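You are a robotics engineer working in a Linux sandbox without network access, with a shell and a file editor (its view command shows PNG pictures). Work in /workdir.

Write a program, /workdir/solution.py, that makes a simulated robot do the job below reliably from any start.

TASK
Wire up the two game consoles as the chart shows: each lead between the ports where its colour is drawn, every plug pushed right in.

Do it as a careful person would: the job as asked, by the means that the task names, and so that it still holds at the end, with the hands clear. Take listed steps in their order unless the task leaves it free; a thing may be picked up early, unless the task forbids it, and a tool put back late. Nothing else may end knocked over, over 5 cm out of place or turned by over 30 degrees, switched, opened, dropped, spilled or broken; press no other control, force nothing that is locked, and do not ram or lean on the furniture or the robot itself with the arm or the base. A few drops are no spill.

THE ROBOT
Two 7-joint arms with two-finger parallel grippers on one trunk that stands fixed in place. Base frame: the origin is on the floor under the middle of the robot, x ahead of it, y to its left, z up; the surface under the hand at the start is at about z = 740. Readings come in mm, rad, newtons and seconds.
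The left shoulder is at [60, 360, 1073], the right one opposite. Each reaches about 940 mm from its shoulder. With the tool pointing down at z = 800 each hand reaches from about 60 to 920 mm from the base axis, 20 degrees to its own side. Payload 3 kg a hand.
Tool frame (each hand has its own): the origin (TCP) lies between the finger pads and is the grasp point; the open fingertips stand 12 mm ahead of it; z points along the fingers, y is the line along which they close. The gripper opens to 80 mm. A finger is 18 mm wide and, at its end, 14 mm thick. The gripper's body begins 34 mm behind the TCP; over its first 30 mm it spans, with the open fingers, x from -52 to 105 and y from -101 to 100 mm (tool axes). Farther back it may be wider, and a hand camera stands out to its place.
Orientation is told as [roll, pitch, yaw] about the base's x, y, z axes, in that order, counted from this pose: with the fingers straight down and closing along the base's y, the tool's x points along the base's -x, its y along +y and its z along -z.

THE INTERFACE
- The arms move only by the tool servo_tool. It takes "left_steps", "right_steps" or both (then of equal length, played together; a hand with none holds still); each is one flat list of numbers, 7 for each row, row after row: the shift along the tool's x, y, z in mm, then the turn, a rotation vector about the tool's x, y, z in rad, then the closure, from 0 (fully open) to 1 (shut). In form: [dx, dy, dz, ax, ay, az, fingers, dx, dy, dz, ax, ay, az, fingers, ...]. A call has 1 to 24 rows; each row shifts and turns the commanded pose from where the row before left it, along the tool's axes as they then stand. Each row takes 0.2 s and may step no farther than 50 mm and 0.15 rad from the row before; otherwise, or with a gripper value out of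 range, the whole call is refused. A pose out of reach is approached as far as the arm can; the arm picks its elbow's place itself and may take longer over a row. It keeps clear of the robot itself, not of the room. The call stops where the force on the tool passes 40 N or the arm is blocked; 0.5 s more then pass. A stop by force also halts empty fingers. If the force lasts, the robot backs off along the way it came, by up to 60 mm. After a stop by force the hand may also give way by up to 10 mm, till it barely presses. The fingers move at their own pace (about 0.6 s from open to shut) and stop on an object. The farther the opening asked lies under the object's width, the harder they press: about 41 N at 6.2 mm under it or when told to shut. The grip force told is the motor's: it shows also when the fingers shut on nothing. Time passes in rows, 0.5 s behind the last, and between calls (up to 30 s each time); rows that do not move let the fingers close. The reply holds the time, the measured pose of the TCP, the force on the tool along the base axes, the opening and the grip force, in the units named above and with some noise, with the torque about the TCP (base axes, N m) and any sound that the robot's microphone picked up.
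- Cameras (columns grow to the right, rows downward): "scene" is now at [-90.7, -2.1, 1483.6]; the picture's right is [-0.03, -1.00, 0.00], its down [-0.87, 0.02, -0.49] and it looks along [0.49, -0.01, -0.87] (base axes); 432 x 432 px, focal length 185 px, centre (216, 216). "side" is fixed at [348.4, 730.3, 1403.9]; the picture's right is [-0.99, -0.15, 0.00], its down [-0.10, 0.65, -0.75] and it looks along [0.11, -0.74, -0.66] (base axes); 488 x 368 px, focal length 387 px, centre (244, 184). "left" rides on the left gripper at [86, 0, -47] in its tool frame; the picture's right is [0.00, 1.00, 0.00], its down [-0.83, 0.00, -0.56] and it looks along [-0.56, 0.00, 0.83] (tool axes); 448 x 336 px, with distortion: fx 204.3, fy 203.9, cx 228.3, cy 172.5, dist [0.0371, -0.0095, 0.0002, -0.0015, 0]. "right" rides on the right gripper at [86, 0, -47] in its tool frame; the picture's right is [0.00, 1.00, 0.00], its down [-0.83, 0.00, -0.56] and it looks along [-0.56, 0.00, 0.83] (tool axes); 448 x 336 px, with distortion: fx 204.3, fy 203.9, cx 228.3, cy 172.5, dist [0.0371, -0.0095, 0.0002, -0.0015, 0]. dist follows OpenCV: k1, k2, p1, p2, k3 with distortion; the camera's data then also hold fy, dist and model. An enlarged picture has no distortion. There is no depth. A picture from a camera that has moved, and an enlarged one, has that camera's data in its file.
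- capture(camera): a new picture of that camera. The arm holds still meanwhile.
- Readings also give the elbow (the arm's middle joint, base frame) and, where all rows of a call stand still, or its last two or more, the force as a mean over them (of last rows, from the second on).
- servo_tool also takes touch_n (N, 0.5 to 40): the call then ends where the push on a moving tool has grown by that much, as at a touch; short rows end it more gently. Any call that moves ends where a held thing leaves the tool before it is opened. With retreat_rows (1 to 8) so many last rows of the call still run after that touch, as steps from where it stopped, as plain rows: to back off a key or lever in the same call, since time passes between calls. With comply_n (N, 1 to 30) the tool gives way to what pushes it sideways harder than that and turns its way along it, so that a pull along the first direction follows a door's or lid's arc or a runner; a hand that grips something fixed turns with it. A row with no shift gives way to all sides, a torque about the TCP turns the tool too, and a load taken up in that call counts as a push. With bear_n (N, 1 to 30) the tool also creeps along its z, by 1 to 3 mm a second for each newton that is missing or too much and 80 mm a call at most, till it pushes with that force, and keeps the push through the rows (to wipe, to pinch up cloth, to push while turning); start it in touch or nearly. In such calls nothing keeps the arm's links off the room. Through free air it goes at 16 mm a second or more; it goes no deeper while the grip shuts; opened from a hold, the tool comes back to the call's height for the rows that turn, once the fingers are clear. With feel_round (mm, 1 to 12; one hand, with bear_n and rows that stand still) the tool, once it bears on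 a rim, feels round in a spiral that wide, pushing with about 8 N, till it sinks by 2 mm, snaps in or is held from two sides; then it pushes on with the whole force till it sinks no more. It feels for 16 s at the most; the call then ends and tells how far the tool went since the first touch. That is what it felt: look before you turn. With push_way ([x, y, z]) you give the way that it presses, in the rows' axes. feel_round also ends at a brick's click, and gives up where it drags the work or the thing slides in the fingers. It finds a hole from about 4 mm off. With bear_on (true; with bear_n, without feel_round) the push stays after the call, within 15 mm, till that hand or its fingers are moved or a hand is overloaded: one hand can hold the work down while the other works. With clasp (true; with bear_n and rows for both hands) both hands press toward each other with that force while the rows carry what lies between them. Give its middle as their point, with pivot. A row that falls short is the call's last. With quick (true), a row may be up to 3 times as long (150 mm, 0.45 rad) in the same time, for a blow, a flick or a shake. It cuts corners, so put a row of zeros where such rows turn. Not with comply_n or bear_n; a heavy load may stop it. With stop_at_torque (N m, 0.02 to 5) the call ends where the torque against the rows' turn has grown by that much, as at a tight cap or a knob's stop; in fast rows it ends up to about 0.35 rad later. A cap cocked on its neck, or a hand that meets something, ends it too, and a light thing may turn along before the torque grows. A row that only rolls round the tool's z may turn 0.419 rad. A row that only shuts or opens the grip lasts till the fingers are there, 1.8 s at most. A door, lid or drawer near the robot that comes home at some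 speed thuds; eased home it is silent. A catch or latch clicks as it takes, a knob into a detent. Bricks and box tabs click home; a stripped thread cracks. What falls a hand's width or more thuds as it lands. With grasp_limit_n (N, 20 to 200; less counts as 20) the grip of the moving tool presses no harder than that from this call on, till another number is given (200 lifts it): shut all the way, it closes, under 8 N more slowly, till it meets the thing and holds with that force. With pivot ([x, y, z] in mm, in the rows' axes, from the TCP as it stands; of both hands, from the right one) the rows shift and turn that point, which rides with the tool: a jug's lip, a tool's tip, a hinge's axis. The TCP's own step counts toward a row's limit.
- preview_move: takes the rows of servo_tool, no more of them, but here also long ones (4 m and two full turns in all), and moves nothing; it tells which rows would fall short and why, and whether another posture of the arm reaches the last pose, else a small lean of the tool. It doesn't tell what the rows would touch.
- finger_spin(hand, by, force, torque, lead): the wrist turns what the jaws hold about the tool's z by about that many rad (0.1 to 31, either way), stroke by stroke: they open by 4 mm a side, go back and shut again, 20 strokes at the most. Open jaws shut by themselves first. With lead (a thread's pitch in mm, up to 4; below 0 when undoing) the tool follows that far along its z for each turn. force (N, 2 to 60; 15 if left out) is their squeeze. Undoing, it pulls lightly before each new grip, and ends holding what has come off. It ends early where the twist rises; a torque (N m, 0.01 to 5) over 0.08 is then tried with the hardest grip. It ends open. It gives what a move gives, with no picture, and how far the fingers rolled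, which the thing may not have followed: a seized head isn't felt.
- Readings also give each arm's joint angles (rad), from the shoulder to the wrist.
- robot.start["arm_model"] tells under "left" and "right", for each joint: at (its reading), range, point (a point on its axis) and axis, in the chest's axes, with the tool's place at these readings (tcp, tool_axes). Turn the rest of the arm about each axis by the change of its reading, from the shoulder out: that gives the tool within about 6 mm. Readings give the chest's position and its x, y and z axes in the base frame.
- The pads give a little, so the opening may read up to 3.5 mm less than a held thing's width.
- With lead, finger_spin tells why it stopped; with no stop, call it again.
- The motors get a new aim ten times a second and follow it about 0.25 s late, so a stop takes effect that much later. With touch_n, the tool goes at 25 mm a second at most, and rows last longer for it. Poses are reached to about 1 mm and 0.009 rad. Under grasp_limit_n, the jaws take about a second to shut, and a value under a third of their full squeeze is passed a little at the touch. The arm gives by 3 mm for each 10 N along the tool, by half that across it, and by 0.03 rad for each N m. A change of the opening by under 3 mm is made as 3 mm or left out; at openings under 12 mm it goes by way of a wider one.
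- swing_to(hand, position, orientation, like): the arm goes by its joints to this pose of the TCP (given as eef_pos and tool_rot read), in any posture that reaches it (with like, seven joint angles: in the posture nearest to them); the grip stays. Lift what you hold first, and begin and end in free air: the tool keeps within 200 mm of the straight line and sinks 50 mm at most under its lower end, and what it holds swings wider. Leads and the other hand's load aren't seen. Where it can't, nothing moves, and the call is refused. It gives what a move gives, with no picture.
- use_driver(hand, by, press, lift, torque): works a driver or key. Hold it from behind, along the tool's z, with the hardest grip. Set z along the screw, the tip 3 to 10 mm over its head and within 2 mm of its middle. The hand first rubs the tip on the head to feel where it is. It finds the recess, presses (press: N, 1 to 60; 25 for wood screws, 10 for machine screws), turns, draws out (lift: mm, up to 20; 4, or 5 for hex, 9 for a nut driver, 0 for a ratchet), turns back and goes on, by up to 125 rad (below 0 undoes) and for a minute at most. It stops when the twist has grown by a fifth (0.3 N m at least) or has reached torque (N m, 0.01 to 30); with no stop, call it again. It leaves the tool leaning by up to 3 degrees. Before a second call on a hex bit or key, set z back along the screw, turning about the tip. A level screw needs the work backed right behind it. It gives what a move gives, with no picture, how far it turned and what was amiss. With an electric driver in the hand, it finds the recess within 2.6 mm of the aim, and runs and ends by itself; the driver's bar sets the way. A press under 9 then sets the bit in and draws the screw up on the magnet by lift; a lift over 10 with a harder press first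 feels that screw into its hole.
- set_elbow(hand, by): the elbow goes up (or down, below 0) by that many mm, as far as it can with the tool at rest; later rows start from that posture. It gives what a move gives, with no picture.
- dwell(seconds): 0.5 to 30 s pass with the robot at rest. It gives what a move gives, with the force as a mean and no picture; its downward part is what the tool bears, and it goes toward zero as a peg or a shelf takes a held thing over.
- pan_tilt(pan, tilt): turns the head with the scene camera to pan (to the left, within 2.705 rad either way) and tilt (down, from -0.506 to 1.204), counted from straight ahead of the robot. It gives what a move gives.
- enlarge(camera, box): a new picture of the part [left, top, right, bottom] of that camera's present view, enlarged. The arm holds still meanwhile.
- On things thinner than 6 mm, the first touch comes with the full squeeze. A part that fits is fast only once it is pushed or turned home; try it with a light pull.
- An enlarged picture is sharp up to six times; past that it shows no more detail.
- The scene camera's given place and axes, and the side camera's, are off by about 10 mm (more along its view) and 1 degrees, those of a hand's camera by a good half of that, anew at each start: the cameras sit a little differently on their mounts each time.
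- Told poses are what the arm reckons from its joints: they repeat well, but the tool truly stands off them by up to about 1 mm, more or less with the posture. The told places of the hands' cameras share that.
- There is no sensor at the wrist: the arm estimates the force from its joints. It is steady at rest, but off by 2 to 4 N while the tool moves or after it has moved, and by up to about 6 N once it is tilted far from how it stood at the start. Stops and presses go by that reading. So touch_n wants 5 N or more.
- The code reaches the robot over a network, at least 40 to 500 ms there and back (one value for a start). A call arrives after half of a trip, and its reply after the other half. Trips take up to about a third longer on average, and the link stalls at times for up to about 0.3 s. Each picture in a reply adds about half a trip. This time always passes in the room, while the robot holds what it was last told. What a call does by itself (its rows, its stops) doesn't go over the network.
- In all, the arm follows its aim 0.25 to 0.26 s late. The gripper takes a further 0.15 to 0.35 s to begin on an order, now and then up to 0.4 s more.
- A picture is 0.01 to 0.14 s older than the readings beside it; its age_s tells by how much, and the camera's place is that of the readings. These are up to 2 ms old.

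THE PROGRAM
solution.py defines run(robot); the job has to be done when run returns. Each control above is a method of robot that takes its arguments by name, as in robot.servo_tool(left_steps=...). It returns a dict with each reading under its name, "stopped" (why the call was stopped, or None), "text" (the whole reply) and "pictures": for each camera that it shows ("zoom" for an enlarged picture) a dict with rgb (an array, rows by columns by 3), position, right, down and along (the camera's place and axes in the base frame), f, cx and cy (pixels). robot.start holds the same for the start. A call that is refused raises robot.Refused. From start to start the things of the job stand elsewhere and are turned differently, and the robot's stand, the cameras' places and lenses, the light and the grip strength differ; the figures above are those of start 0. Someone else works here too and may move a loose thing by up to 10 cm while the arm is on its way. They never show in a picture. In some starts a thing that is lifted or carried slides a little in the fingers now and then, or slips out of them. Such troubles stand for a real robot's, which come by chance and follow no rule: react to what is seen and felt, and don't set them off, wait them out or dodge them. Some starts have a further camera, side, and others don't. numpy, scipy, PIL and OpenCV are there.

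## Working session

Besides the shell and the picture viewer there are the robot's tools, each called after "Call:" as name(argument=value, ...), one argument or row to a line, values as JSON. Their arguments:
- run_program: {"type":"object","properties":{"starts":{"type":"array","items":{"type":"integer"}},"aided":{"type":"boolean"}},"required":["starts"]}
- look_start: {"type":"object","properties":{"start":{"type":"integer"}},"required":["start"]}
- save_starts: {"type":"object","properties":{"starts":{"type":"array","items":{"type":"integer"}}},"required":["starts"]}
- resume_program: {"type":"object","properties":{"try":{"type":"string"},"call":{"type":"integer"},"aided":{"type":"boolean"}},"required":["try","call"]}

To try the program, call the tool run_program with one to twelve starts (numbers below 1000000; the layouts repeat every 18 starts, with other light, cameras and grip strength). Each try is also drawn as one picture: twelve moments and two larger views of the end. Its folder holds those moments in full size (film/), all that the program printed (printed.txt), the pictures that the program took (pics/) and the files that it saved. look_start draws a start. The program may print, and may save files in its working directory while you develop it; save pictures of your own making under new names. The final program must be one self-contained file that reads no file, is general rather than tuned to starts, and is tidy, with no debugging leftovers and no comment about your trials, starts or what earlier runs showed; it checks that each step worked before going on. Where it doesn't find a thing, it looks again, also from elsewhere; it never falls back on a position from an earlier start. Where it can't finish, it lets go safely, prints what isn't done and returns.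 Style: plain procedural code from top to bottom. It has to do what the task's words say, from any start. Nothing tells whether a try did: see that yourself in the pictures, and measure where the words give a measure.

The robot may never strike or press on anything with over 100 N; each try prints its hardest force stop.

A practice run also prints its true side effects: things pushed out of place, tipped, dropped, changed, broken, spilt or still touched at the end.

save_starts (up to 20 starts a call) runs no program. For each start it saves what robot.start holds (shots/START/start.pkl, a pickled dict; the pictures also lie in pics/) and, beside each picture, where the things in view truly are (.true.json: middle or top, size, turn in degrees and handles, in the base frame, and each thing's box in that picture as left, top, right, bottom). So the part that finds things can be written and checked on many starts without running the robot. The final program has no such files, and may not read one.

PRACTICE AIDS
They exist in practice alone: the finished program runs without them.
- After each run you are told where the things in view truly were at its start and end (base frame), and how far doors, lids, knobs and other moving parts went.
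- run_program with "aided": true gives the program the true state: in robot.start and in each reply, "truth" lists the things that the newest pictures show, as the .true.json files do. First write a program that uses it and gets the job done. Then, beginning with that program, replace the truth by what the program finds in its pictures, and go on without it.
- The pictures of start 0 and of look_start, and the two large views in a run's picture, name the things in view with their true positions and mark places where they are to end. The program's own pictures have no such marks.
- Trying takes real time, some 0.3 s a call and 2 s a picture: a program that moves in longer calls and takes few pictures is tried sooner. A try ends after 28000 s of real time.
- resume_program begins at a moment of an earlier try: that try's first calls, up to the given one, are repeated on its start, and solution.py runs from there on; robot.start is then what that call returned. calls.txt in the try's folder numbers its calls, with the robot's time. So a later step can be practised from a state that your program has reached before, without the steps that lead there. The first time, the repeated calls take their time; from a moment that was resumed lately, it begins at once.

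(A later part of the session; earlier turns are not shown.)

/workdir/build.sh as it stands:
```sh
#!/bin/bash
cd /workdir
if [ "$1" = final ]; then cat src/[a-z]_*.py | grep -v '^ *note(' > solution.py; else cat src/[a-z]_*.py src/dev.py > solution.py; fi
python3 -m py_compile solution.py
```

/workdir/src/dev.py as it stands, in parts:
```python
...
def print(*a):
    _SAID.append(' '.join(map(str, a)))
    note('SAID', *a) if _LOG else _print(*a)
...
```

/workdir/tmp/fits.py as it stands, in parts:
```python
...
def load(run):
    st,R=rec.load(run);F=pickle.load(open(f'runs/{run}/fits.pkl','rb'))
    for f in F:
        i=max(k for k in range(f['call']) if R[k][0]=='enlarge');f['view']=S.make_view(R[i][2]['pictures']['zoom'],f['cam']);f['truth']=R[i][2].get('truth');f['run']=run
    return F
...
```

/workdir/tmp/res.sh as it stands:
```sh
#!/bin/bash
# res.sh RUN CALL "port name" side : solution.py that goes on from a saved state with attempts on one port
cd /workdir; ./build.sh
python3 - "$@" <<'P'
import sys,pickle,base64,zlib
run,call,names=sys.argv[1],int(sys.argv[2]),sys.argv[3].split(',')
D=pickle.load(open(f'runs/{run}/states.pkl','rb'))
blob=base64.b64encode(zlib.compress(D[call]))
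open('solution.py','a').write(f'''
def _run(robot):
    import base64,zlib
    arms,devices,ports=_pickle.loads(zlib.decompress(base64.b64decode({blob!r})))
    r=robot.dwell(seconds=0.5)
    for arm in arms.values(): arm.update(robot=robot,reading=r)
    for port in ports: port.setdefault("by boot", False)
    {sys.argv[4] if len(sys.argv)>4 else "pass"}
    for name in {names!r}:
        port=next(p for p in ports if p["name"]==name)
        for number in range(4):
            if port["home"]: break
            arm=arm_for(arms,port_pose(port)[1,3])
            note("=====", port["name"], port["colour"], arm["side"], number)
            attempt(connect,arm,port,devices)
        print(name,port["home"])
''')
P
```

Call:
run_program(
  starts=[310,313,317,318,321,322,306,307,309,315,320,312],
  aided=false,
)

```text
start 310: the program ran to its end; ended at 602 s after 380 calls; force stops 0; side effects: none; picture: runs/029_start310/film.png
truly, at the start (base frame, mm): yellow lead middle [482.0, 241.0, 742.0]; yellow plug middle [637.0, 424.0, 746.0], turned -95.0 degrees; yellow plug middle [605.0, 35.0, 746.0], turned -95.0 degrees; green lead middle [499.0, 324.0, 743.0]; green plug middle [597.0, 331.0, 745.0], turned -117.0 degrees; green plug middle [552.0, 241.0, 745.0], turned -117.0 degrees; blue lead middle [562.0, 130.0, 743.0]; blue plug middle [644.0, 180.0, 746.0], turned -88.0 degrees; blue plug middle [648.0, 87.0, 746.0], turned -88.0 degrees; red lead middle [455.0, -189.0, 741.0]; red plug middle [625.0, -36.0, 746.0], turned -100.0 degrees; red plug middle [562.0, -390.0, 746.0], turned -100.0 degrees; white lead middle [562.0, -136.0, 743.0]; white plug middle [657.0, -101.0, 746.0], turned -103.0 degrees; white plug middle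 [632.0, -209.0, 746.0], turned -103.0 degrees; small monitor middle [822.0, -220.0, 841.0], turned -90.0 degrees
truly, at the end (base frame, mm): yellow lead middle [563.0, 241.0, 750.0]; yellow plug middle [709.0, 430.0, 774.0], turned -90.0 degrees; yellow plug middle [706.0, 44.0, 774.0], turned -92.0 degrees; green lead middle [626.0, 311.0, 763.0]; green plug middle [709.0, 360.0, 774.0], turned -90.0 degrees; green plug middle [709.0, 260.0, 774.0], turned -90.0 degrees; blue lead middle [626.0, 147.0, 763.0]; blue plug middle [709.0, 190.0, 774.0], turned -91.0 degrees; blue plug middle [709.0, 101.0, 774.0], turned -92.0 degrees; red lead middle [568.0, -192.0, 751.0]; red plug middle [707.0, -16.0, 774.0], turned -92.0 degrees; red plug middle [711.0, -380.0, 774.0], turned -90.0 degrees; white lead middle [620.0, -130.0, 762.0]; white plug middle [702.0, -73.0, 773.0], turned -91.0 degrees; white plug middle [705.0, -189.0, 774.0], turned -91.0 degrees; speaker middle [790.0, -380.0, 826.0], turned -90.0 degrees
All ten plugs are home.

start 313: the program ran to its end; ended at 600 s after 406 calls; force stops 0; side effects: none; picture: runs/029_start313/film.png
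truly, at the start (base frame, mm): yellow lead middle [377.0, 247.0, 742.0]; yellow plug middle [569.0, 391.0, 746.0], turned -107.0 degrees; yellow plug middle [452.0, 19.0, 746.0], turned -107.0 degrees; green lead middle [407.0, 293.0, 743.0]; green plug middle [496.0, 334.0, 745.0], turned -96.0 degrees; green plug middle [486.0, 234.0, 745.0], turned -96.0 degrees; blue lead middle [455.0, 103.0, 743.0]; blue plug middle [520.0, 174.0, 746.0], turned -71.0 degrees; blue plug middle [549.0, 86.0, 746.0], turned -71.0 degrees; red lead middle [393.0, -179.0, 742.0]; red plug middle [564.0, -27.0, 746.0], turned -101.0 degrees; red plug middle [498.0, -381.0, 746.0], turned -101.0 degrees; white lead middle [443.0, -109.0, 743.0]; white plug middle [538.0, -76.0, 746.0], turned -104.0 degrees; white plug middle [512.0, -183.0, 746.0], turned -104.0 degrees; small monitor middle [725.0, -218.0, 841.0], turned -90.0 degrees
truly, at the end (base frame, mm): yellow lead middle [467.0, 241.0, 750.0]; yellow plug middle [609.0, 430.0, 774.0], turned -90.0 degrees; yellow plug middle [610.0, 40.0, 774.0], turned -91.0 degrees; green lead middle [526.0, 310.0, 758.0]; green plug middle [608.0, 360.0, 773.0], turned -90.0 degrees; green plug middle [609.0, 260.0, 774.0], turned -90.0 degrees; blue lead middle [527.0, 143.0, 762.0]; blue plug middle [609.0, 190.0, 774.0], turned -90.0 degrees; blue plug middle [610.0, 97.0, 773.0], turned -90.0 degrees; red lead middle [471.0, -193.0, 751.0]; red plug middle [613.0, -20.0, 774.0], turned -90.0 degrees; red plug middle [612.0, -384.0, 775.0], turned -91.0 degrees; white lead middle [526.0, -132.0, 761.0]; white plug middle [610.0, -77.0, 773.0], turned -90.0 degrees; white plug middle [609.0, -187.0, 774.0], turned -90.0 degrees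; speaker middle [691.0, -385.0, 826.0], turned -90.0 degrees
All ten plugs are home.

start 317: the program ran to its end; ended at 653 s after 407 calls; force stops 0; side effects: none; picture: runs/029_start317/film.png
truly, at the start (base frame, mm): yellow lead middle [384.0, 235.0, 734.0]; yellow plug middle [563.0, 395.0, 746.0], turned -103.0 degrees; yellow plug middle [476.0, 14.0, 746.0], turned -103.0 degrees; green lead middle [491.0, 252.0, 743.0]; green plug middle [554.0, 327.0, 745.0], turned -71.0 degrees; green plug middle [587.0, 232.0, 745.0], turned -71.0 degrees; blue lead middle [490.0, 140.0, 743.0]; blue plug middle [585.0, 152.0, 746.0], turned -112.0 degrees; blue plug middle [550.0, 66.0, 746.0], turned -112.0 degrees; red lead middle [442.0, -183.0, 742.0]; red plug middle [586.0, -7.0, 746.0], turned -91.0 degrees; red plug middle [578.0, -366.0, 746.0], turned -91.0 degrees; white lead middle [512.0, -129.0, 743.0]; white plug middle [601.0, -81.0, 746.0], turned -94.0 degrees; white plug middle [592.0, -191.0, 746.0], turned -94.0 degrees; small monitor middle [775.0, -218.0, 841.0], turned -90.0 degrees
truly, at the end (base frame, mm): yellow lead middle [513.0, 239.0, 750.0]; yellow plug middle [659.0, 430.0, 774.0], turned -89.0 degrees; yellow plug middle [654.0, 41.0, 774.0], turned -92.0 degrees; green lead middle [576.0, 311.0, 762.0]; green plug middle [660.0, 360.0, 774.0], turned -90.0 degrees; green plug middle [659.0, 260.0, 774.0], turned -90.0 degrees; blue lead middle [575.0, 145.0, 763.0]; blue plug middle [659.0, 190.0, 774.0], turned -91.0 degrees; blue plug middle [656.0, 98.0, 774.0], turned -90.0 degrees; red lead middle [517.0, -194.0, 751.0]; red plug middle [657.0, -19.0, 774.0], turned -90.0 degrees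; red plug middle [660.0, -380.0, 774.0], turned -90.0 degrees; white lead middle [573.0, -132.0, 762.0]; white plug middle [655.0, -76.0, 773.0], turned -90.0 degrees; white plug middle [659.0, -188.0, 774.0], turned -90.0 degrees; speaker middle [740.0, -380.0, 826.0], turned -90.0 degrees
At the switch OUT: the white plug did not enter the port.
All ten plugs are home.

start 318: the program ran to its end; ended at 496 s after 377 calls; force stops 0; side effects: none; picture: runs/029_start318/film.png
truly, at the start (base frame, mm): yellow lead middle [398.0, 203.0, 742.0]; yellow plug middle [536.0, 400.0, 746.0], turned -90.0 degrees; yellow plug middle [539.0, 10.0, 746.0], turned -90.0 degrees; green lead middle [479.0, 282.0, 743.0]; green plug middle [562.0, 334.0, 745.0], turned -88.0 degrees; green plug middle [565.0, 234.0, 745.0], turned -88.0 degrees; blue lead middle [395.0, 9.0, 744.0]; blue plug middle [483.0, 49.0, 746.0], turned -94.0 degrees; blue plug middle [474.0, -44.0, 746.0], turned -94.0 degrees; red lead middle [410.0, -264.0, 742.0]; red plug middle [550.0, -84.0, 746.0], turned -90.0 degrees; red plug middle [550.0, -444.0, 746.0], turned -90.0 degrees; white lead middle [443.0, -216.0, 743.0]; white plug middle [500.0, -131.0, 746.0], turned -67.0 degrees; white plug middle [543.0, -234.0, 746.0], turned -67.0 degrees; small monitor middle [725.0, -268.0, 841.0], turned -90.0 degrees
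truly, at the end (base frame, mm): yellow lead middle [456.0, 190.0, 750.0]; yellow plug middle [586.0, 383.0, 774.0], turned -90.0 degrees; yellow plug middle [610.0, -10.0, 774.0], turned -90.0 degrees; green lead middle [508.0, 263.0, 763.0]; green plug middle [586.0, 313.0, 774.0], turned -91.0 degrees; green plug middle [596.0, 214.0, 774.0], turned -92.0 degrees; blue lead middle [519.0, 93.0, 762.0]; blue plug middle [592.0, 144.0, 774.0], turned -92.0 degrees; blue plug middle [609.0, 47.0, 773.0], turned -90.0 degrees; red lead middle [460.0, -251.0, 751.0]; red plug middle [612.0, -70.0, 774.0], turned -90.0 degrees; red plug middle [593.0, -436.0, 774.0], turned -98.0 degrees; white lead middle [525.0, -182.0, 762.0]; white plug middle [609.0, -127.0, 773.0], turned -90.0 degrees; white plug middle [609.0, -238.0, 774.0], turned -90.0 degrees; speaker middle [672.0, -447.0, 826.0], turned -98.0 degrees
All ten plugs are home.

start 321: the program ran to its end; ended at 545 s after 407 calls; force stops 0; side effects: none; picture: runs/029_start321/film.png
truly, at the start (base frame, mm): yellow lead middle [415.0, 167.0, 743.0]; yellow plug middle [534.0, 377.0, 746.0], turned -86.0 degrees; yellow plug middle [577.0, -11.0, 746.0], turned -84.0 degrees; green lead middle [408.0, 308.0, 744.0]; green plug middle [504.0, 319.0, 745.0], turned -113.0 degrees; green plug middle [468.0, 231.0, 745.0], turned -111.0 degrees; blue lead middle [469.0, 74.0, 743.0]; blue plug middle [521.0, 155.0, 746.0], turned -62.0 degrees; blue plug middle [564.0, 73.0, 746.0], turned -62.0 degrees; red lead middle [297.0, -147.0, 709.0]; red plug middle [426.0, 29.0, 746.0], turned -92.0 degrees; red plug middle [423.0, -326.0, 746.0], turned -91.0 degrees; white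 lead middle [458.0, -199.0, 743.0]; white plug middle [548.0, -153.0, 746.0], turned -96.0 degrees; white plug middle [536.0, -264.0, 746.0], turned -96.0 degrees; small monitor middle [725.0, -268.0, 841.0], turned -90.0 degrees
truly, at the end (base frame, mm): yellow lead middle [488.0, 157.0, 752.0]; yellow plug middle [610.0, 381.0, 774.0], turned -89.0 degrees; yellow plug middle [610.0, -10.0, 774.0], turned -90.0 degrees; green lead middle [527.0, 262.0, 759.0]; green plug middle [610.0, 311.0, 774.0], turned -90.0 degrees; green plug middle [609.0, 210.0, 773.0], turned -91.0 degrees; blue lead middle [526.0, 93.0, 762.0]; blue plug middle [609.0, 140.0, 774.0], turned -90.0 degrees; blue plug middle [609.0, 47.0, 773.0], turned -89.0 degrees; red lead middle [461.0, -232.0, 751.0]; red plug middle [613.0, -70.0, 774.0], turned -90.0 degrees; red plug middle [596.0, -426.0, 774.0], turned -96.0 degrees; white lead middle [526.0, -182.0, 762.0]; white plug middle [610.0, -127.0, 774.0], turned -90.0 degrees; white plug middle [609.0, -237.0, 774.0], turned -90.0 degrees; speaker middle [674.0, -434.0, 826.0], turned -96.0 degrees
At the switch AUDIO: the red plug has to be laid down and taken anew.
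All ten plugs are home.

start 322: the program ran to its end; ended at 528 s after 378 calls; force stops 0; side effects: none; picture: runs/029_start322/film.png
truly, at the start (base frame, mm): yellow lead middle [503.0, 189.0, 742.0]; yellow plug middle [634.0, 394.0, 746.0], turned -86.0 degrees; yellow plug middle [651.0, 4.0, 746.0], turned -85.0 degrees; green lead middle [511.0, 223.0, 743.0]; green plug middle [551.0, 314.0, 745.0], turned -54.0 degrees; green plug middle [608.0, 232.0, 745.0], turned -53.0 degrees; blue lead middle [491.0, 63.0, 746.0]; blue plug middle [575.0, 110.0, 746.0], turned -89.0 degrees; blue plug middle [574.0, 17.0, 746.0], turned -91.0 degrees; red lead middle [479.0, -208.0, 742.0]; red plug middle [649.0, -56.0, 746.0], turned -100.0 degrees; red plug middle [586.0, -410.0, 746.0], turned -100.0 degrees; white lead middle [536.0, -209.0, 743.0]; white plug middle [600.0, -130.0, 746.0], turned -72.0 degrees; white plug middle [634.0, -235.0, 746.0], turned -72.0 degrees; small monitor middle [825.0, -268.0, 841.0], turned -90.0 degrees
truly, at the end (base frame, mm): yellow lead middle [566.0, 189.0, 750.0]; yellow plug middle [707.0, 387.0, 774.0], turned -91.0 degrees; yellow plug middle [710.0, -9.0, 774.0], turned -90.0 degrees; green lead middle [624.0, 264.0, 762.0]; green plug middle [704.0, 317.0, 774.0], turned -91.0 degrees; green plug middle [709.0, 210.0, 774.0], turned -91.0 degrees; blue lead middle [626.0, 93.0, 762.0]; blue plug middle [708.0, 140.0, 774.0], turned -90.0 degrees; blue plug middle [710.0, 47.0, 774.0], turned -90.0 degrees; red lead middle [567.0, -236.0, 751.0]; red plug middle [712.0, -70.0, 774.0], turned -90.0 degrees; red plug middle [708.0, -426.0, 774.0], turned -94.0 degrees; white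 lead middle [625.0, -182.0, 762.0]; white plug middle [709.0, -126.0, 773.0], turned -90.0 degrees; white plug middle [710.0, -238.0, 774.0], turned -90.0 degrees; speaker middle [787.0, -431.0, 826.0], turned -94.0 degrees
All ten plugs are home.

start 306: the program ran to its end; ended at 617 s after 424 calls; force stops 0; side effects: none; picture: runs/029_start306/film.png
truly, at the start (base frame, mm): yellow lead middle [244.0, 192.0, 733.0]; yellow plug middle [399.0, 375.0, 746.0], turned -95.0 degrees; yellow plug middle [367.0, -13.0, 746.0], turned -95.0 degrees; green lead middle [279.0, 246.0, 743.0]; green plug middle [366.0, 289.0, 745.0], turned -94.0 degrees; green plug middle [359.0, 190.0, 745.0], turned -94.0 degrees; blue lead middle [363.0, 139.0, 743.0]; blue plug middle [462.0, 142.0, 746.0], turned -122.0 degrees; blue plug middle [413.0, 63.0, 746.0], turned -122.0 degrees; red lead middle [283.0, -124.0, 743.0]; red plug middle [466.0, 12.0, 746.0], turned -106.0 degrees; red plug middle [369.0, -335.0, 746.0], turned -106.0 degrees; white lead middle [372.0, -187.0, 743.0]; white plug middle [468.0, -153.0, 746.0], turned -104.0 degrees; white plug middle [442.0, -261.0, 746.0], turned -104.0 degrees; grey console middle [598.0, 345.0, 790.0], turned -90.0 degrees
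truly, at the end (base frame, mm): yellow lead middle [368.0, 185.0, 748.0]; yellow plug middle [508.0, 380.0, 774.0], turned -88.0 degrees; yellow plug middle [509.0, -10.0, 773.0], turned -90.0 degrees; green lead middle [427.0, 266.0, 760.0]; green plug middle [510.0, 311.0, 773.0], turned -91.0 degrees; green plug middle [509.0, 210.0, 774.0], turned -89.0 degrees; blue lead middle [427.0, 86.0, 763.0]; blue plug middle [510.0, 140.0, 774.0], turned -91.0 degrees; blue plug middle [510.0, 47.0, 774.0], turned -90.0 degrees; red lead middle [371.0, -251.0, 751.0]; red plug middle [512.0, -70.0, 774.0], turned -90.0 degrees; red plug middle [508.0, -439.0, 774.0], turned -86.0 degrees; white lead middle [421.0, -180.0, 763.0]; white plug middle [510.0, -127.0, 774.0], turned -90.0 degrees; white plug middle [499.0, -239.0, 774.0], turned -90.0 degrees; speaker middle [587.0, -433.0, 826.0], turned -86.0 degrees
At the cream console LINK: the green plug has slid in the fingers.
All ten plugs are home.

start 307: the program ran to its end; ended at 588 s after 389 calls; force stops 0; side effects: none; picture: runs/029_start307/film.png
truly, at the start (base frame, mm): yellow lead middle [285.0, 198.0, 742.0]; yellow plug middle [443.0, 379.0, 746.0], turned -96.0 degrees; yellow plug middle [405.0, -9.0, 746.0], turned -96.0 degrees; green lead middle [317.0, 183.0, 744.0]; green plug middle [413.0, 192.0, 745.0], turned -116.0 degrees; green plug middle [373.0, 101.0, 746.0], turned -115.0 degrees; blue lead middle [354.0, 101.0, 743.0]; blue plug middle [441.0, 141.0, 746.0], turned -95.0 degrees; blue plug middle [434.0, 48.0, 746.0], turned -94.0 degrees; red lead middle [291.0, -282.0, 742.0]; red plug middle [421.0, -94.0, 746.0], turned -87.0 degrees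; red plug middle [442.0, -453.0, 746.0], turned -87.0 degrees; white lead middle [377.0, -190.0, 743.0]; white plug middle [462.0, -136.0, 746.0], turned -91.0 degrees; white plug middle [461.0, -247.0, 746.0], turned -91.0 degrees; small monitor middle [606.0, -265.0, 841.0], turned -90.0 degrees
truly, at the end (base frame, mm): yellow lead middle [354.0, 186.0, 750.0]; yellow plug middle [486.0, 381.0, 774.0], turned -86.0 degrees; yellow plug middle [509.0, -10.0, 774.0], turned -90.0 degrees; green lead middle [409.0, 258.0, 762.0]; green plug middle [492.0, 311.0, 774.0], turned -87.0 degrees; green plug middle [492.0, 210.0, 773.0], turned -88.0 degrees; blue lead middle [420.0, 88.0, 763.0]; blue plug middle [494.0, 140.0, 774.0], turned -88.0 degrees; blue plug middle [510.0, 47.0, 774.0], turned -90.0 degrees; red lead middle [370.0, -255.0, 751.0]; red plug middle [512.0, -70.0, 774.0], turned -90.0 degrees; red plug middle [513.0, -430.0, 774.0], turned -90.0 degrees; white lead middle [416.0, -176.0, 762.0]; white plug middle [509.0, -127.0, 773.0], turned -90.0 degrees; white plug middle [490.0, -235.0, 774.0], turned -90.0 degrees; speaker middle [591.0, -430.0, 826.0], turned -90.0 degrees
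All ten plugs are home.

start 309: the program ran to its end; ended at 663 s after 398 calls; force stops 0; side effects: none; picture: runs/029_start309/film.png
truly, at the start (base frame, mm): yellow lead middle [312.0, 224.0, 742.0]; yellow plug middle [452.0, 427.0, 746.0], turned -81.0 degrees; yellow plug middle [463.0, 38.0, 746.0], turned -89.0 degrees; green lead middle [321.0, 305.0, 743.0]; green plug middle [406.0, 351.0, 745.0], turned -92.0 degrees; green plug middle [403.0, 251.0, 745.0], turned -94.0 degrees; blue lead middle [360.0, 165.0, 743.0]; blue plug middle [455.0, 169.0, 746.0], turned -117.0 degrees; blue plug middle [413.0, 86.0, 746.0], turned -117.0 degrees; red lead middle [326.0, -199.0, 742.0]; red plug middle [476.0, -27.0, 746.0], turned -93.0 degrees; red plug middle [456.0, -386.0, 746.0], turned -93.0 degrees; white lead middle [325.0, -161.0, 745.0]; white plug middle [376.0, -77.0, 746.0], turned -69.0 degrees; white plug middle [429.0, -181.0, 746.0], turned -69.0 degrees; small monitor middle [611.0, -217.0, 841.0], turned -92.0 degrees
truly, at the end (base frame, mm): yellow lead middle [367.0, 232.0, 750.0]; yellow plug middle [510.0, 430.0, 774.0], turned -90.0 degrees; yellow plug middle [510.0, 40.0, 774.0], turned -90.0 degrees; green lead middle [426.0, 311.0, 762.0]; green plug middle [509.0, 361.0, 774.0], turned -90.0 degrees; green plug middle [510.0, 261.0, 774.0], turned -91.0 degrees; blue lead middle [426.0, 144.0, 763.0]; blue plug middle [509.0, 191.0, 774.0], turned -91.0 degrees; blue plug middle [510.0, 97.0, 773.0], turned -90.0 degrees; red lead middle [361.0, -200.0, 751.0]; red plug middle [512.0, -20.0, 774.0], turned -90.0 degrees; red plug middle [495.0, -383.0, 774.0], turned -90.0 degrees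; white lead middle [419.0, -126.0, 761.0]; white plug middle [509.0, -76.0, 773.0], turned -91.0 degrees; white plug middle [496.0, -183.0, 774.0], turned -92.0 degrees; speaker middle [573.0, -383.0, 826.0], turned -90.0 degrees
All ten plugs are home.

start 315: the program ran to its end; ended at 641 s after 410 calls; force stops 0; side effects: none; picture: runs/029_start315/film.png
truly, at the start (base frame, mm): yellow lead middle [289.0, 213.0, 742.0]; yellow plug middle [451.0, 391.0, 746.0], turned -94.0 degrees; yellow plug middle [407.0, 4.0, 746.0], turned -97.0 degrees; green lead middle [286.0, 263.0, 745.0]; green plug middle [369.0, 317.0, 745.0], turned -85.0 degrees; green plug middle [371.0, 217.0, 745.0], turned -86.0 degrees; blue lead middle [331.0, 118.0, 743.0]; blue plug middle [410.0, 172.0, 746.0], turned -85.0 degrees; blue plug middle [419.0, 79.0, 746.0], turned -85.0 degrees; red lead middle [281.0, -247.0, 742.0]; red plug middle [396.0, -50.0, 746.0], turned -82.0 degrees; red plug middle [444.0, -407.0, 746.0], turned -82.0 degrees; white lead middle [374.0, -150.0, 743.0]; white plug middle [475.0, -142.0, 746.0], turned -119.0 degrees; white plug middle [421.0, -239.0, 746.0], turned -119.0 degrees; small monitor middle [597.0, -268.0, 841.0], turned -91.0 degrees
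truly, at the end (base frame, mm): yellow lead middle [358.0, 192.0, 750.0]; yellow plug middle [489.0, 386.0, 774.0], turned -89.0 degrees; yellow plug middle [510.0, -10.0, 774.0], turned -90.0 degrees; green lead middle [418.0, 259.0, 763.0]; green plug middle [491.0, 316.0, 774.0], turned -89.0 degrees; green plug middle [510.0, 210.0, 774.0], turned -90.0 degrees; blue lead middle [426.0, 93.0, 763.0]; blue plug middle [509.0, 140.0, 774.0], turned -90.0 degrees; blue plug middle [510.0, 47.0, 774.0], turned -90.0 degrees; red lead middle [363.0, -243.0, 751.0]; red plug middle [511.0, -70.0, 774.0], turned -90.0 degrees; red plug middle [503.0, -431.0, 774.0], turned -98.0 degrees; white lead middle [412.0, -175.0, 762.0]; white plug middle [510.0, -127.0, 774.0], turned -91.0 degrees; white plug middle [481.0, -237.0, 774.0], turned -91.0 degrees; speaker middle [582.0, -442.0, 826.0], turned -98.0 degrees
At the cream console VIDEO: the blue plug has slid in the fingers.
All ten plugs are home.

start 320: the program ran to its end; ended at 1472 s after 793 calls; force stops 0; side effects: none; picture: runs/029_start320/film.png
truly, at the start (base frame, mm): yellow lead middle [478.0, 183.0, 742.0]; yellow plug middle [632.0, 369.0, 746.0], turned -93.0 degrees; yellow plug middle [608.0, -20.0, 746.0], turned -93.0 degrees; green lead middle [460.0, 263.0, 745.0]; green plug middle [549.0, 294.0, 745.0], turned -103.0 degrees; green plug middle [537.0, 199.0, 745.0], turned -101.0 degrees; blue lead middle [501.0, 70.0, 743.0]; blue plug middle [578.0, 127.0, 746.0], turned -82.0 degrees; blue plug middle [590.0, 35.0, 746.0], turned -82.0 degrees; red lead middle [529.0, -223.0, 743.0]; red plug middle [675.0, -51.0, 746.0], turned -89.0 degrees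; red plug middle [667.0, -410.0, 746.0], turned -93.0 degrees; white lead middle [529.0, -141.0, 744.0]; white plug middle [630.0, -125.0, 746.0], turned -115.0 degrees; white plug middle [583.0, -226.0, 746.0], turned -115.0 degrees; small monitor middle [825.0, -268.0, 841.0], turned -90.0 degrees
truly, at the end (base frame, mm): yellow lead middle [563.0, 186.0, 750.0]; yellow plug middle [701.0, 390.0, 773.0], turned -84.0 degrees; yellow plug middle [710.0, -9.0, 774.0], turned -91.0 degrees; green lead middle [615.0, 271.0, 759.0]; green plug middle [707.0, 321.0, 773.0], turned -86.0 degrees; green plug middle [687.0, 213.0, 773.0], turned -92.0 degrees; blue lead middle [616.0, 89.0, 763.0]; blue plug middle [685.0, 142.0, 774.0], turned -91.0 degrees; blue plug middle [710.0, 47.0, 774.0], turned -90.0 degrees; red lead middle [592.0, -246.0, 751.0]; red plug middle [711.0, -69.0, 774.0], turned -91.0 degrees; red plug middle [712.0, -430.0, 774.0], turned -90.0 degrees; white lead middle [627.0, -183.0, 757.0]; white plug middle [710.0, -126.0, 773.0], turned -90.0 degrees; white plug middle [709.0, -238.0, 774.0], turned -90.0 degrees; speaker middle [791.0, -430.0, 826.0], turned -90.0 degrees
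At the grey console LINK: the plug in the grey console LINK port is not home.
At the grey console LINK: the plug in the grey console LINK port is not home.
At the grey console LINK: the plug in the grey console LINK port is not home.
At the grey console LINK: the plug in the grey console LINK port is not home.
At the monitor VIDEO: the white plug did not enter the port.
At the monitor VIDEO: the white plug did not enter the port.
At the grey console LINK: the plug in the grey console LINK port is not home.
At the grey console LINK: the plug in the grey console LINK port is not home.
At the grey console LINK: the plug in the grey console LINK port is not home.
At the grey console LINK: the plug in the grey console LINK port is not home.
At the grey console LINK: the plug in the grey console LINK port is not home.
At the grey console LINK: the plug in the grey console LINK port is not home.
At the grey console LINK: the plug in the grey console LINK port is not home.
At the grey console LINK: the plug in the grey console LINK port is not home.
All ten plugs are home.

start 312: the program ran to its end; ended at 613 s after 388 calls; force stops 0; side effects: none; picture: runs/029_start312/film.png
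truly, at the start (base frame, mm): yellow lead middle [448.0, 150.0, 740.0]; yellow plug middle [550.0, 367.0, 746.0], turned -80.0 degrees; yellow plug middle [620.0, -17.0, 746.0], turned -80.0 degrees; green lead middle [555.0, 236.0, 743.0]; green plug middle [638.0, 287.0, 745.0], turned -89.0 degrees; green plug middle [640.0, 187.0, 745.0], turned -89.0 degrees; blue lead middle [525.0, 64.0, 743.0]; blue plug middle [596.0, 128.0, 746.0], turned -77.0 degrees; blue plug middle [616.0, 38.0, 746.0], turned -77.0 degrees; red lead middle [503.0, -226.0, 742.0]; red plug middle [653.0, -54.0, 746.0], turned -93.0 degrees; red plug middle [633.0, -414.0, 746.0], turned -93.0 degrees; white lead middle [544.0, -202.0, 743.0]; white plug middle [610.0, -125.0, 746.0], turned -73.0 degrees; white plug middle [642.0, -231.0, 746.0], turned -73.0 degrees; grey console middle [810.0, 345.0, 790.0], turned -90.0 degrees
truly, at the end (base frame, mm): yellow lead middle [567.0, 181.0, 750.0]; yellow plug middle [710.0, 381.0, 774.0], turned -90.0 degrees; yellow plug middle [710.0, -9.0, 774.0], turned -90.0 degrees; green lead middle [627.0, 261.0, 762.0]; green plug middle [709.0, 311.0, 774.0], turned -90.0 degrees; green plug middle [710.0, 210.0, 774.0], turned -90.0 degrees; blue lead middle [627.0, 93.0, 763.0]; blue plug middle [710.0, 140.0, 774.0], turned -90.0 degrees; blue plug middle [710.0, 47.0, 774.0], turned -90.0 degrees; red lead middle [570.0, -243.0, 751.0]; red plug middle [713.0, -70.0, 774.0], turned -90.0 degrees; red plug middle [712.0, -430.0, 775.0], turned -90.0 degrees; white lead middle [625.0, -182.0, 762.0]; white plug middle [709.0, -127.0, 773.0], turned -90.0 degrees; white plug middle [709.0, -238.0, 774.0], turned -89.0 degrees;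 speaker middle [791.0, -430.0, 826.0], turned -90.0 degrees
All ten plugs are home.
```

```bash
cd /workdir; cmp solution.py tmp/solution_029.py && echo same; ls runs/029_start320/pics | grep png | tr '\n' ' ' | cut -c1-1500; echo; awk '{print $1,$2,$4}' runs/029_start320/calls.txt | sed -n 45,150p | awk '{printf "%s:%s ",$1,substr($3,1,3)}'; cat src/dev.py | head -90
```

```text
same
000_left.png 000_right.png 000_scene.png 000_side.png 005_zoom.png 006_zoom.png 007_zoom.png 009_zoom.png 016_zoom.png 017_zoom.png 018_zoom.png 020_zoom.png 026_zoom.png 030_scene.png 031_zoom.png 033_zoom.png 036_zoom.png 038_zoom.png 042_zoom.png 045_zoom.png 047_zoom.png 049_zoom.png 053_zoom.png 063_zoom.png 098_zoom.png 100_zoom.png 132_zoom.png 136_zoom.png 166_zoom.png 169_zoom.png 200_zoom.png 202_zoom.png 204_zoom.png 208_zoom.png 216_zoom.png 235_zoom.png 237_zoom.png 239_zoom.png 243_zoom.png 251_zoom.png 270_zoom.png 272_zoom.png 274_zoom.png 277_zoom.png 286_zoom.png 307_zoom.png 311_zoom.png 313_zoom.png 316_zoom.png 324_zoom.png 342_zoom.png 344_zoom.png 346_zoom.png 349_zoom.png 357_zoom.png 372_zoom.png 374_zoom.png 378_zoom.png 386_zoom.png 403_zoom.png 405_zoom.png 408_zoom.png 416_zoom.png 432_zoom.png 435_zoom.png 437_zoom.png 441_zoom.png 449_zoom.png 468_zoom.png 471_zoom.png 473_zoom.png 476_zoom.png 485_zoom.png 502_zoom.png 504_zoom.png 506_zoom.png 509_zoom.png 518_zoom.png 539_zoom.png 541_zoom.png 543_zoom.png 546_zoom.png 554_zoom.png 577_zoom.png 579_zoom.png 581_zoom.png 583_zoom.png 586_zoom.png 588_zoom.png 591_zoom.png 616_zoom.png 619_zoom.png 643_zoom.png 647_zoom.png 671_zoom.png 674_zoom.png 700_zoom.png 703_zoom.png 705_zoom.png 708_zoom.png 711_zoom.png 713_zoom.png 715_zoom.png 741_zoom.png 743_zoom.png 767_zoom.png 770_zoom.png 795_zoom.png 798_zoom.png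 825_zoom.png 828_zoom.png 830_zoom.png 832_zoom.png 835_zoom.png 837_zoom.png 83

45:ser 46:ser 47:ser 48:ser 49:ser 50:ser 51:enl 52:ser 53:ser 54:ser 55:ser 56:ser 57:ser 58:ser 59:ser 60:ser 61:ser 62:ser 63:ser 64:ser 65:ser 66:ser 67:ser 68:ser 69:ser 70:ser 71:ser 72:ser 73:ser 74:ser 75:ser 76:ser 77:ser 78:enl 79:ser 80:enl 81:ser 82:ser 83:ser 84:ser 85:ser 86:ser 87:ser 88:ser 89:ser 90:ser 91:ser 92:ser 93:ser 94:ser 95:ser 96:ser 97:ser 98:ser 99:ser 100:ser 101:ser 102:ser 103:ser 104:ser 105:ser 106:enl 107:ser 108:ser 109:enl 110:ser 111:ser 112:ser 113:ser 114:ser 115:ser 116:ser 117:ser 118:ser 119:ser 120:ser 121:ser 122:ser 123:ser 124:ser 125:ser 126:ser 127:ser 128:ser 129:ser 130:ser 131:ser 132:ser 133:ser 134:ser 135:enl 136:ser 137:ser 138:enl 139:ser 140:ser 141:ser 142:ser 143:ser 144:ser 145:ser 146:ser 147:ser 148:ser 149:ser 150:ser 

# ================= development harness
import pickle as _pickle, traceback as _tb
np.set_printoptions(precision=2, suppress=True, linewidth=220)
_REC = []
_LOG = []
_T = [0]
def note(*a):
    s = ' '.join((f'{x:.2f}' if isinstance(x, (float, np.floating)) else str(x)) for x in a)
    s = f'[{len(_REC)}] ' + s
    if _LOG: _LOG[0].write(s + '\n'); _LOG[0].flush()
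    else: _print(s)
class _Rec:
    def __init__(s, robot):
        s.robot, s.start, s.Refused = robot, robot.start, robot.Refused
    def __getattr__(s, name):
        def call(**kw):
            try: r = getattr(s.robot, name)(**kw)
            except s.Refused as e:
                _REC.append((name, kw, str(e))); note('REFUSED', name, e); raise
            _REC.append((name, kw, r)); _T[0] = r.get("clock", _T[0])
            if r.get('stopped'): note('STOPPED', name, r['stopped'])
            for l in r['text'].split('\n'):
                if l.startswith('heard'): note(l)
            return r
        return call
_FITS = []
_fit_plug = fit_plug
def fit_plug(view, colour, pose, changes, slack, hand=None, **kw):
    out = _fit_plug(view, colour, pose, changes, slack, hand, **kw)
    _FITS.append(dict(call=len(_REC), cam=view['pose'], colour=colour, pose=pose, changes=changes, slack=slack, hand=hand, out=out, kw=kw))
    return out
_print = print
_SAID = []
def print(*a):
    _SAID.append(' '.join(map(str, a)))
    note('SAID', *a) if _LOG else _print(*a)
_run = run
def run(robot):
    _LOG.append(open('log.txt', 'w'))
    try: _run(_Rec(robot))
    except Exception: note(_tb.format_exc()); _print(_tb.format_exc()[-600:])
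    _print(len(_SAID) - 1, 'remarks;', _SAID[-1:])
    _pickle.dump((robot.start, _REC), open('rec.pkl', 'wb')); _pickle.dump(_FITS, open('fits.pkl', 'wb'))
_STATES = {}
_G = {}
_wire_up = wire_up
def wire_up(arms, devices, ports):
    _G.update(arms=arms, devices=devices, ports=ports)
    try: _wire_up(arms, devices, ports)
    finally: _pickle.dump(_STATES, open('states.pkl', 'wb'))
_attempt = attempt
def attempt(*a):
    if _G: _STATES[len(_REC)] = _pickle.dumps(({s: {k: v for k, v in arm.items() if k not in ('robot',)} | {'lens': dict(arm['lens'], rgb=np.zeros(arm['lens']['rgb'].shape[:2] + (0,)), light=None), 'reading': None} for s, arm in _G['arms'].items()}, _G['devices'], _G['ports']))
    return _attempt(*a)
```

```bash
cd /workdir && python -c "
from PIL import Image
fs=['049','063','098','132','200','307']
W=Image.new('RGB',(672*3,500*2))
for k,f in enumerate(fs):
    i=Image.open('runs/029_start320/pics/%s_zoom.png'%f).convert('RGB').rotate(180)
    W.paste(i.resize((672,500),Image.BICUBIC),(672*(k%3),500*(k//3)))
W.resize((1512,750),Image.LANCZOS).save('tmp/m.png')
"; ./build.sh
```

```text
(no output)
```

View /workdir/tmp/m.png

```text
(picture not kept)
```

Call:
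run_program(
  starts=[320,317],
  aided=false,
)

```text
start 320: the program ran to its end; ended at 659 s after 379 calls; force stops 0; side effects: none; picture: runs/030_start320/film.png
truly, at the start (base frame, mm): yellow lead middle [478.0, 183.0, 742.0]; yellow plug middle [632.0, 369.0, 746.0], turned -93.0 degrees; yellow plug middle [608.0, -20.0, 746.0], turned -93.0 degrees; green lead middle [460.0, 263.0, 745.0]; green plug middle [549.0, 294.0, 745.0], turned -103.0 degrees; green plug middle [537.0, 199.0, 745.0], turned -101.0 degrees; blue lead middle [501.0, 70.0, 743.0]; blue plug middle [578.0, 127.0, 746.0], turned -82.0 degrees; blue plug middle [590.0, 35.0, 746.0], turned -82.0 degrees; red lead middle [529.0, -223.0, 743.0]; red plug middle [675.0, -51.0, 746.0], turned -89.0 degrees; red plug middle [667.0, -410.0, 746.0], turned -93.0 degrees; white lead middle [529.0, -141.0, 744.0]; white plug middle [630.0, -125.0, 746.0], turned -115.0 degrees; white plug middle [583.0, -226.0, 746.0], turned -115.0 degrees; small monitor middle [825.0, -268.0, 841.0], turned -90.0 degrees
truly, at the end (base frame, mm): yellow lead middle [560.0, 184.0, 750.0]; yellow plug middle [699.0, 385.0, 774.0], turned -84.0 degrees; yellow plug middle [709.0, -10.0, 774.0], turned -90.0 degrees; green lead middle [613.0, 267.0, 762.0]; green plug middle [706.0, 316.0, 774.0], turned -85.0 degrees; green plug middle [687.0, 212.0, 774.0], turned -91.0 degrees; blue lead middle [615.0, 90.0, 763.0]; blue plug middle [685.0, 142.0, 774.0], turned -91.0 degrees; blue plug middle [708.0, 47.0, 773.0], turned -90.0 degrees; red lead middle [593.0, -249.0, 752.0]; red plug middle [711.0, -70.0, 774.0], turned -90.0 degrees; red plug middle [713.0,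 -430.0, 775.0], turned -90.0 degrees; white lead middle [626.0, -183.0, 757.0]; white plug middle [709.0, -127.0, 773.0], turned -89.0 degrees; white plug middle [709.0, -237.0, 774.0], turned -91.0 degrees; speaker middle [791.0, -430.0, 826.0], turned -90.0 degrees
0 remarks; ['All ten plugs are home.']

start 317: the program ran to its end; ended at 607 s after 381 calls; force stops 0; side effects: none; picture: runs/030_start317/film.png
truly, at the start (base frame, mm): yellow lead middle [384.0, 235.0, 734.0]; yellow plug middle [563.0, 395.0, 746.0], turned -103.0 degrees; yellow plug middle [476.0, 14.0, 746.0], turned -103.0 degrees; green lead middle [491.0, 252.0, 743.0]; green plug middle [554.0, 327.0, 745.0], turned -71.0 degrees; green plug middle [587.0, 232.0, 745.0], turned -71.0 degrees; blue lead middle [490.0, 140.0, 743.0]; blue plug middle [585.0, 152.0, 746.0], turned -112.0 degrees; blue plug middle [550.0, 66.0, 746.0], turned -112.0 degrees; red lead middle [442.0, -183.0, 742.0]; red plug middle [586.0, -7.0, 746.0], turned -91.0 degrees; red plug middle [578.0, -366.0, 746.0], turned -91.0 degrees; white lead middle [512.0, -129.0, 743.0]; white plug middle [601.0, -81.0, 746.0], turned -94.0 degrees; white plug middle [592.0, -191.0, 746.0], turned -94.0 degrees; small monitor middle [775.0, -218.0, 841.0], turned -90.0 degrees
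truly, at the end (base frame, mm): yellow lead middle [514.0, 239.0, 750.0]; yellow plug middle [659.0, 430.0, 774.0], turned -90.0 degrees; yellow plug middle [655.0, 40.0, 774.0], turned -89.0 degrees; green lead middle [576.0, 310.0, 763.0]; green plug middle [659.0, 360.0, 774.0], turned -90.0 degrees; green plug middle [660.0, 260.0, 774.0], turned -90.0 degrees; blue lead middle [574.0, 145.0, 762.0]; blue plug middle [660.0, 190.0, 774.0], turned -90.0 degrees; blue plug middle [654.0, 97.0, 773.0], turned -90.0 degrees; red lead middle [517.0, -195.0, 751.0]; red plug middle [658.0, -20.0, 774.0], turned -89.0 degrees; red plug middle [661.0, -380.0, 774.0], turned -90.0 degrees; white lead middle [573.0, -134.0, 762.0]; white plug middle [656.0, -77.0, 773.0], turned -89.0 degrees; white plug middle [659.0, -188.0, 774.0], turned -90.0 degrees; speaker middle [740.0, -380.0, 826.0], turned -90.0 degrees
0 remarks; ['All ten plugs are home.']
```

```bash
cd /workdir; grep -n "=====" runs/030_start320/log.txt | head -4; sed -n '/===== grey console LINK/,/===== cream/p' runs/030_start320/log.txt | cut -c1-170; python -c "
import pickle; print(sorted(pickle.load(open('runs/030_start320/states.pkl','rb')))[:10])"; sed -n 50,82p runs/029_start320/calls.txt | tr '\n' ';'
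```

```text
15:[36] ===== grey console LINK green left 0
38:[68] ===== cream console LINK green left 0
60:[100] ===== cream console VIDEO blue left 0
83:[132] ===== switch IN 1 blue left 0
[36] ===== grey console LINK green left 0
[38] front grey console [716.66 352.81] 0.11 0.50 1.00
[38] ports grey console VIDEO 0.00 -0.40 0.30 0.06
[40] loose green [563.31 289.74] -0.26 0.97
[40] loose green [552.31 195.74] -0.26 0.94
[43] hover green [562.12 291.19] -0.21 [-1.52  1.1 ] 1.00 spot [658.36 311.2 ]
[44] grip 0.10 0.29 29.00 [-17.52   0.    10.74] True
[47] closed 17.2 28.8 -0.04 [-0.2  1.9 -0.9]
[51] held green [ 0.98  0.05 -0.91] [ 0.   -0.73  0.13] 1.00 lack 0 roll 0.00 win -4.41 11.34
[51] port grey console LINK [ 0.   -0.33 -0.72] [720.02 317.69 772.58] 0.50 0.96
[56] lined [-9.71  0.09 -0.27] [-0.5  0.9 -1.4] [ 0.07  0.67 -0.    1.94 -0.04  0.44  0.22]
[57]   push [-6.32 -0.14  0.23] 5.25 [-5.2 -0.7  1.2] 0.00 0.11
[58]   push [-5.54 -0.13  0.29] 5.06 [-4.9 -1.7  2.4] 0.00 0.11
[59]   push [-4.98 -0.23  0.29] 7.14 [-6.9 -2.6  1.7] 0.00 0.11
[60]   push [-4.19 -0.38  0.19] 8.77 [-8.5 -2.9  2.4] 0.00 0.11
[61]   push [-3.19 -0.26  0.07] 12.01 [-11.9  -1.7   4.5] 0.00 0.11
[62]   push [-2.36 -0.05  0.07] 13.33 [-13.2  -1.9   5.3] 0.00 0.11
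[63] heard: snap
[63]   push [ 0.04 -0.34  0.09] 9.47 [-9.4 -1.2  3.7] 0.00 0.11
[64]   eased [ 0.08 -0.33  0.17] [-0.6 -0.3  1. ]
[68] front grey console [717.16 352.91] 0.11 0.50 1.00
[68] lettering grey console [716.66 352.86] 0.11 0.97
[68] in port grey console LINK [-0.08 -0.19  0.  ] 0.99
[68] ===== cream console LINK green left 0
[25, 27, 29, 32, 34, 36, 68, 100, 132, 165]
50 83.0 s servo_tool;51 83.5 s enlarge;52 85.6 s servo_tool;53 87.0 s servo_tool;54 88.4 s servo_tool;55 89.8 s servo_tool;56 91.4 s servo_tool;57 94.2 s servo_tool;58 96.1 s servo_tool;59 98.1 s servo_tool;60 100.1 s servo_tool;61 102.0 s servo_tool;62 104.0 s servo_tool;63 106.0 s servo_tool;64 108.0 s servo_tool;65 109.8 s servo_tool;66 111.5 s servo_tool;67 113.3 s servo_tool;68 115.1 s servo_tool;69 116.8 s servo_tool;70 118.6 s servo_tool;71 120.4 s servo_tool;72 122.1 s servo_tool;73 123.9 s servo_tool;74 127.1 s servo_tool;75 129.5 s servo_tool;76 131.3 s servo_tool;77 133.3 s servo_tool;78 133.7 s enlarge;79 135.6 s servo_tool;80 136.1 s enlarge;81 138.5 s servo_tool;82 142.9 s servo_tool;
```

```bash
cd /workdir && tmp/res.sh 030_start320 68 "grey console LINK" 'ports[1]["home"]=False' && tail -12 solution.py | cut -c1-120 && sed -n '/^def push/,/^def insert/p' src/i_work.py | grep note
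```

```text
    r=robot.dwell(seconds=0.5)
    for arm in arms.values(): arm.update(robot=robot,reading=r)
    for port in ports: port.setdefault("by boot", False)
    ports[1]["home"]=False
    for name in ['grey console LINK']:
        port=next(p for p in ports if p["name"]==name)
        for number in range(4):
            if port["home"]: break
            arm=arm_for(arms,port_pose(port)[1,3])
            note("=====", port["name"], port["colour"], arm["side"], number)
            attempt(connect,arm,port,devices)
        print(name,port["home"])
        note("  push", np.array([depth, aside, height]), load, read(arm, "force") - rest, raised, heading(home))
    note("  eased", (inv(home) @ tool(arm) @ held)[:3, 3], read(arm, "force") - rest)
```

Call:
resume_program(
  try="029_start320",
  call=77,
  aided=false,
)

```text
start 320: the program ran to its end; ended at 395 s after 139 calls; force stops 0; side effects: none; picture: runs/031_start320/film.png
truly, at the start (base frame, mm): yellow lead middle [478.0, 183.0, 742.0]; yellow plug middle [632.0, 369.0, 746.0], turned -93.0 degrees; yellow plug middle [608.0, -20.0, 746.0], turned -93.0 degrees; green lead middle [460.0, 263.0, 745.0]; green plug middle [549.0, 294.0, 745.0], turned -103.0 degrees; green plug middle [537.0, 199.0, 745.0], turned -101.0 degrees; blue lead middle [501.0, 70.0, 743.0]; blue plug middle [578.0, 127.0, 746.0], turned -82.0 degrees; blue plug middle [590.0, 35.0, 746.0], turned -82.0 degrees; red lead middle [529.0, -223.0, 743.0]; red plug middle [675.0, -51.0, 746.0], turned -89.0 degrees; red plug middle [667.0, -410.0, 746.0], turned -93.0 degrees; white lead middle [529.0, -141.0, 744.0]; white plug middle [630.0, -125.0, 746.0], turned -115.0 degrees; white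 plug middle [583.0, -226.0, 746.0], turned -115.0 degrees; small monitor middle [825.0, -268.0, 841.0], turned -90.0 degrees
truly, at the end (base frame, mm): yellow lead middle [478.0, 183.0, 742.0]; yellow plug middle [632.0, 369.0, 746.0], turned -93.0 degrees; yellow plug middle [608.0, -20.0, 746.0], turned -93.0 degrees; green lead middle [571.0, 302.0, 743.0]; green plug middle [693.0, 315.0, 745.0], turned -107.0 degrees; green plug middle [553.0, 184.0, 745.0], turned -161.0 degrees; blue lead middle [501.0, 70.0, 743.0]; blue plug middle [578.0, 127.0, 746.0], turned -82.0 degrees; blue plug middle [590.0, 35.0, 746.0], turned -82.0 degrees; red lead middle [529.0, -223.0, 743.0]; red plug middle [675.0, -51.0, 746.0], turned -89.0 degrees; red plug middle [667.0, -410.0, 746.0], turned -93.0 degrees; white lead middle [529.0, -141.0, 744.0]; white plug middle [630.0, -125.0, 746.0], turned -115.0 degrees; white plug middle [583.0, -226.0, 746.0], turned -115.0 degrees; grey console middle [805.0, 365.0, 790.0], turned -86.0 degrees
7 remarks; ['grey console LINK False']
```

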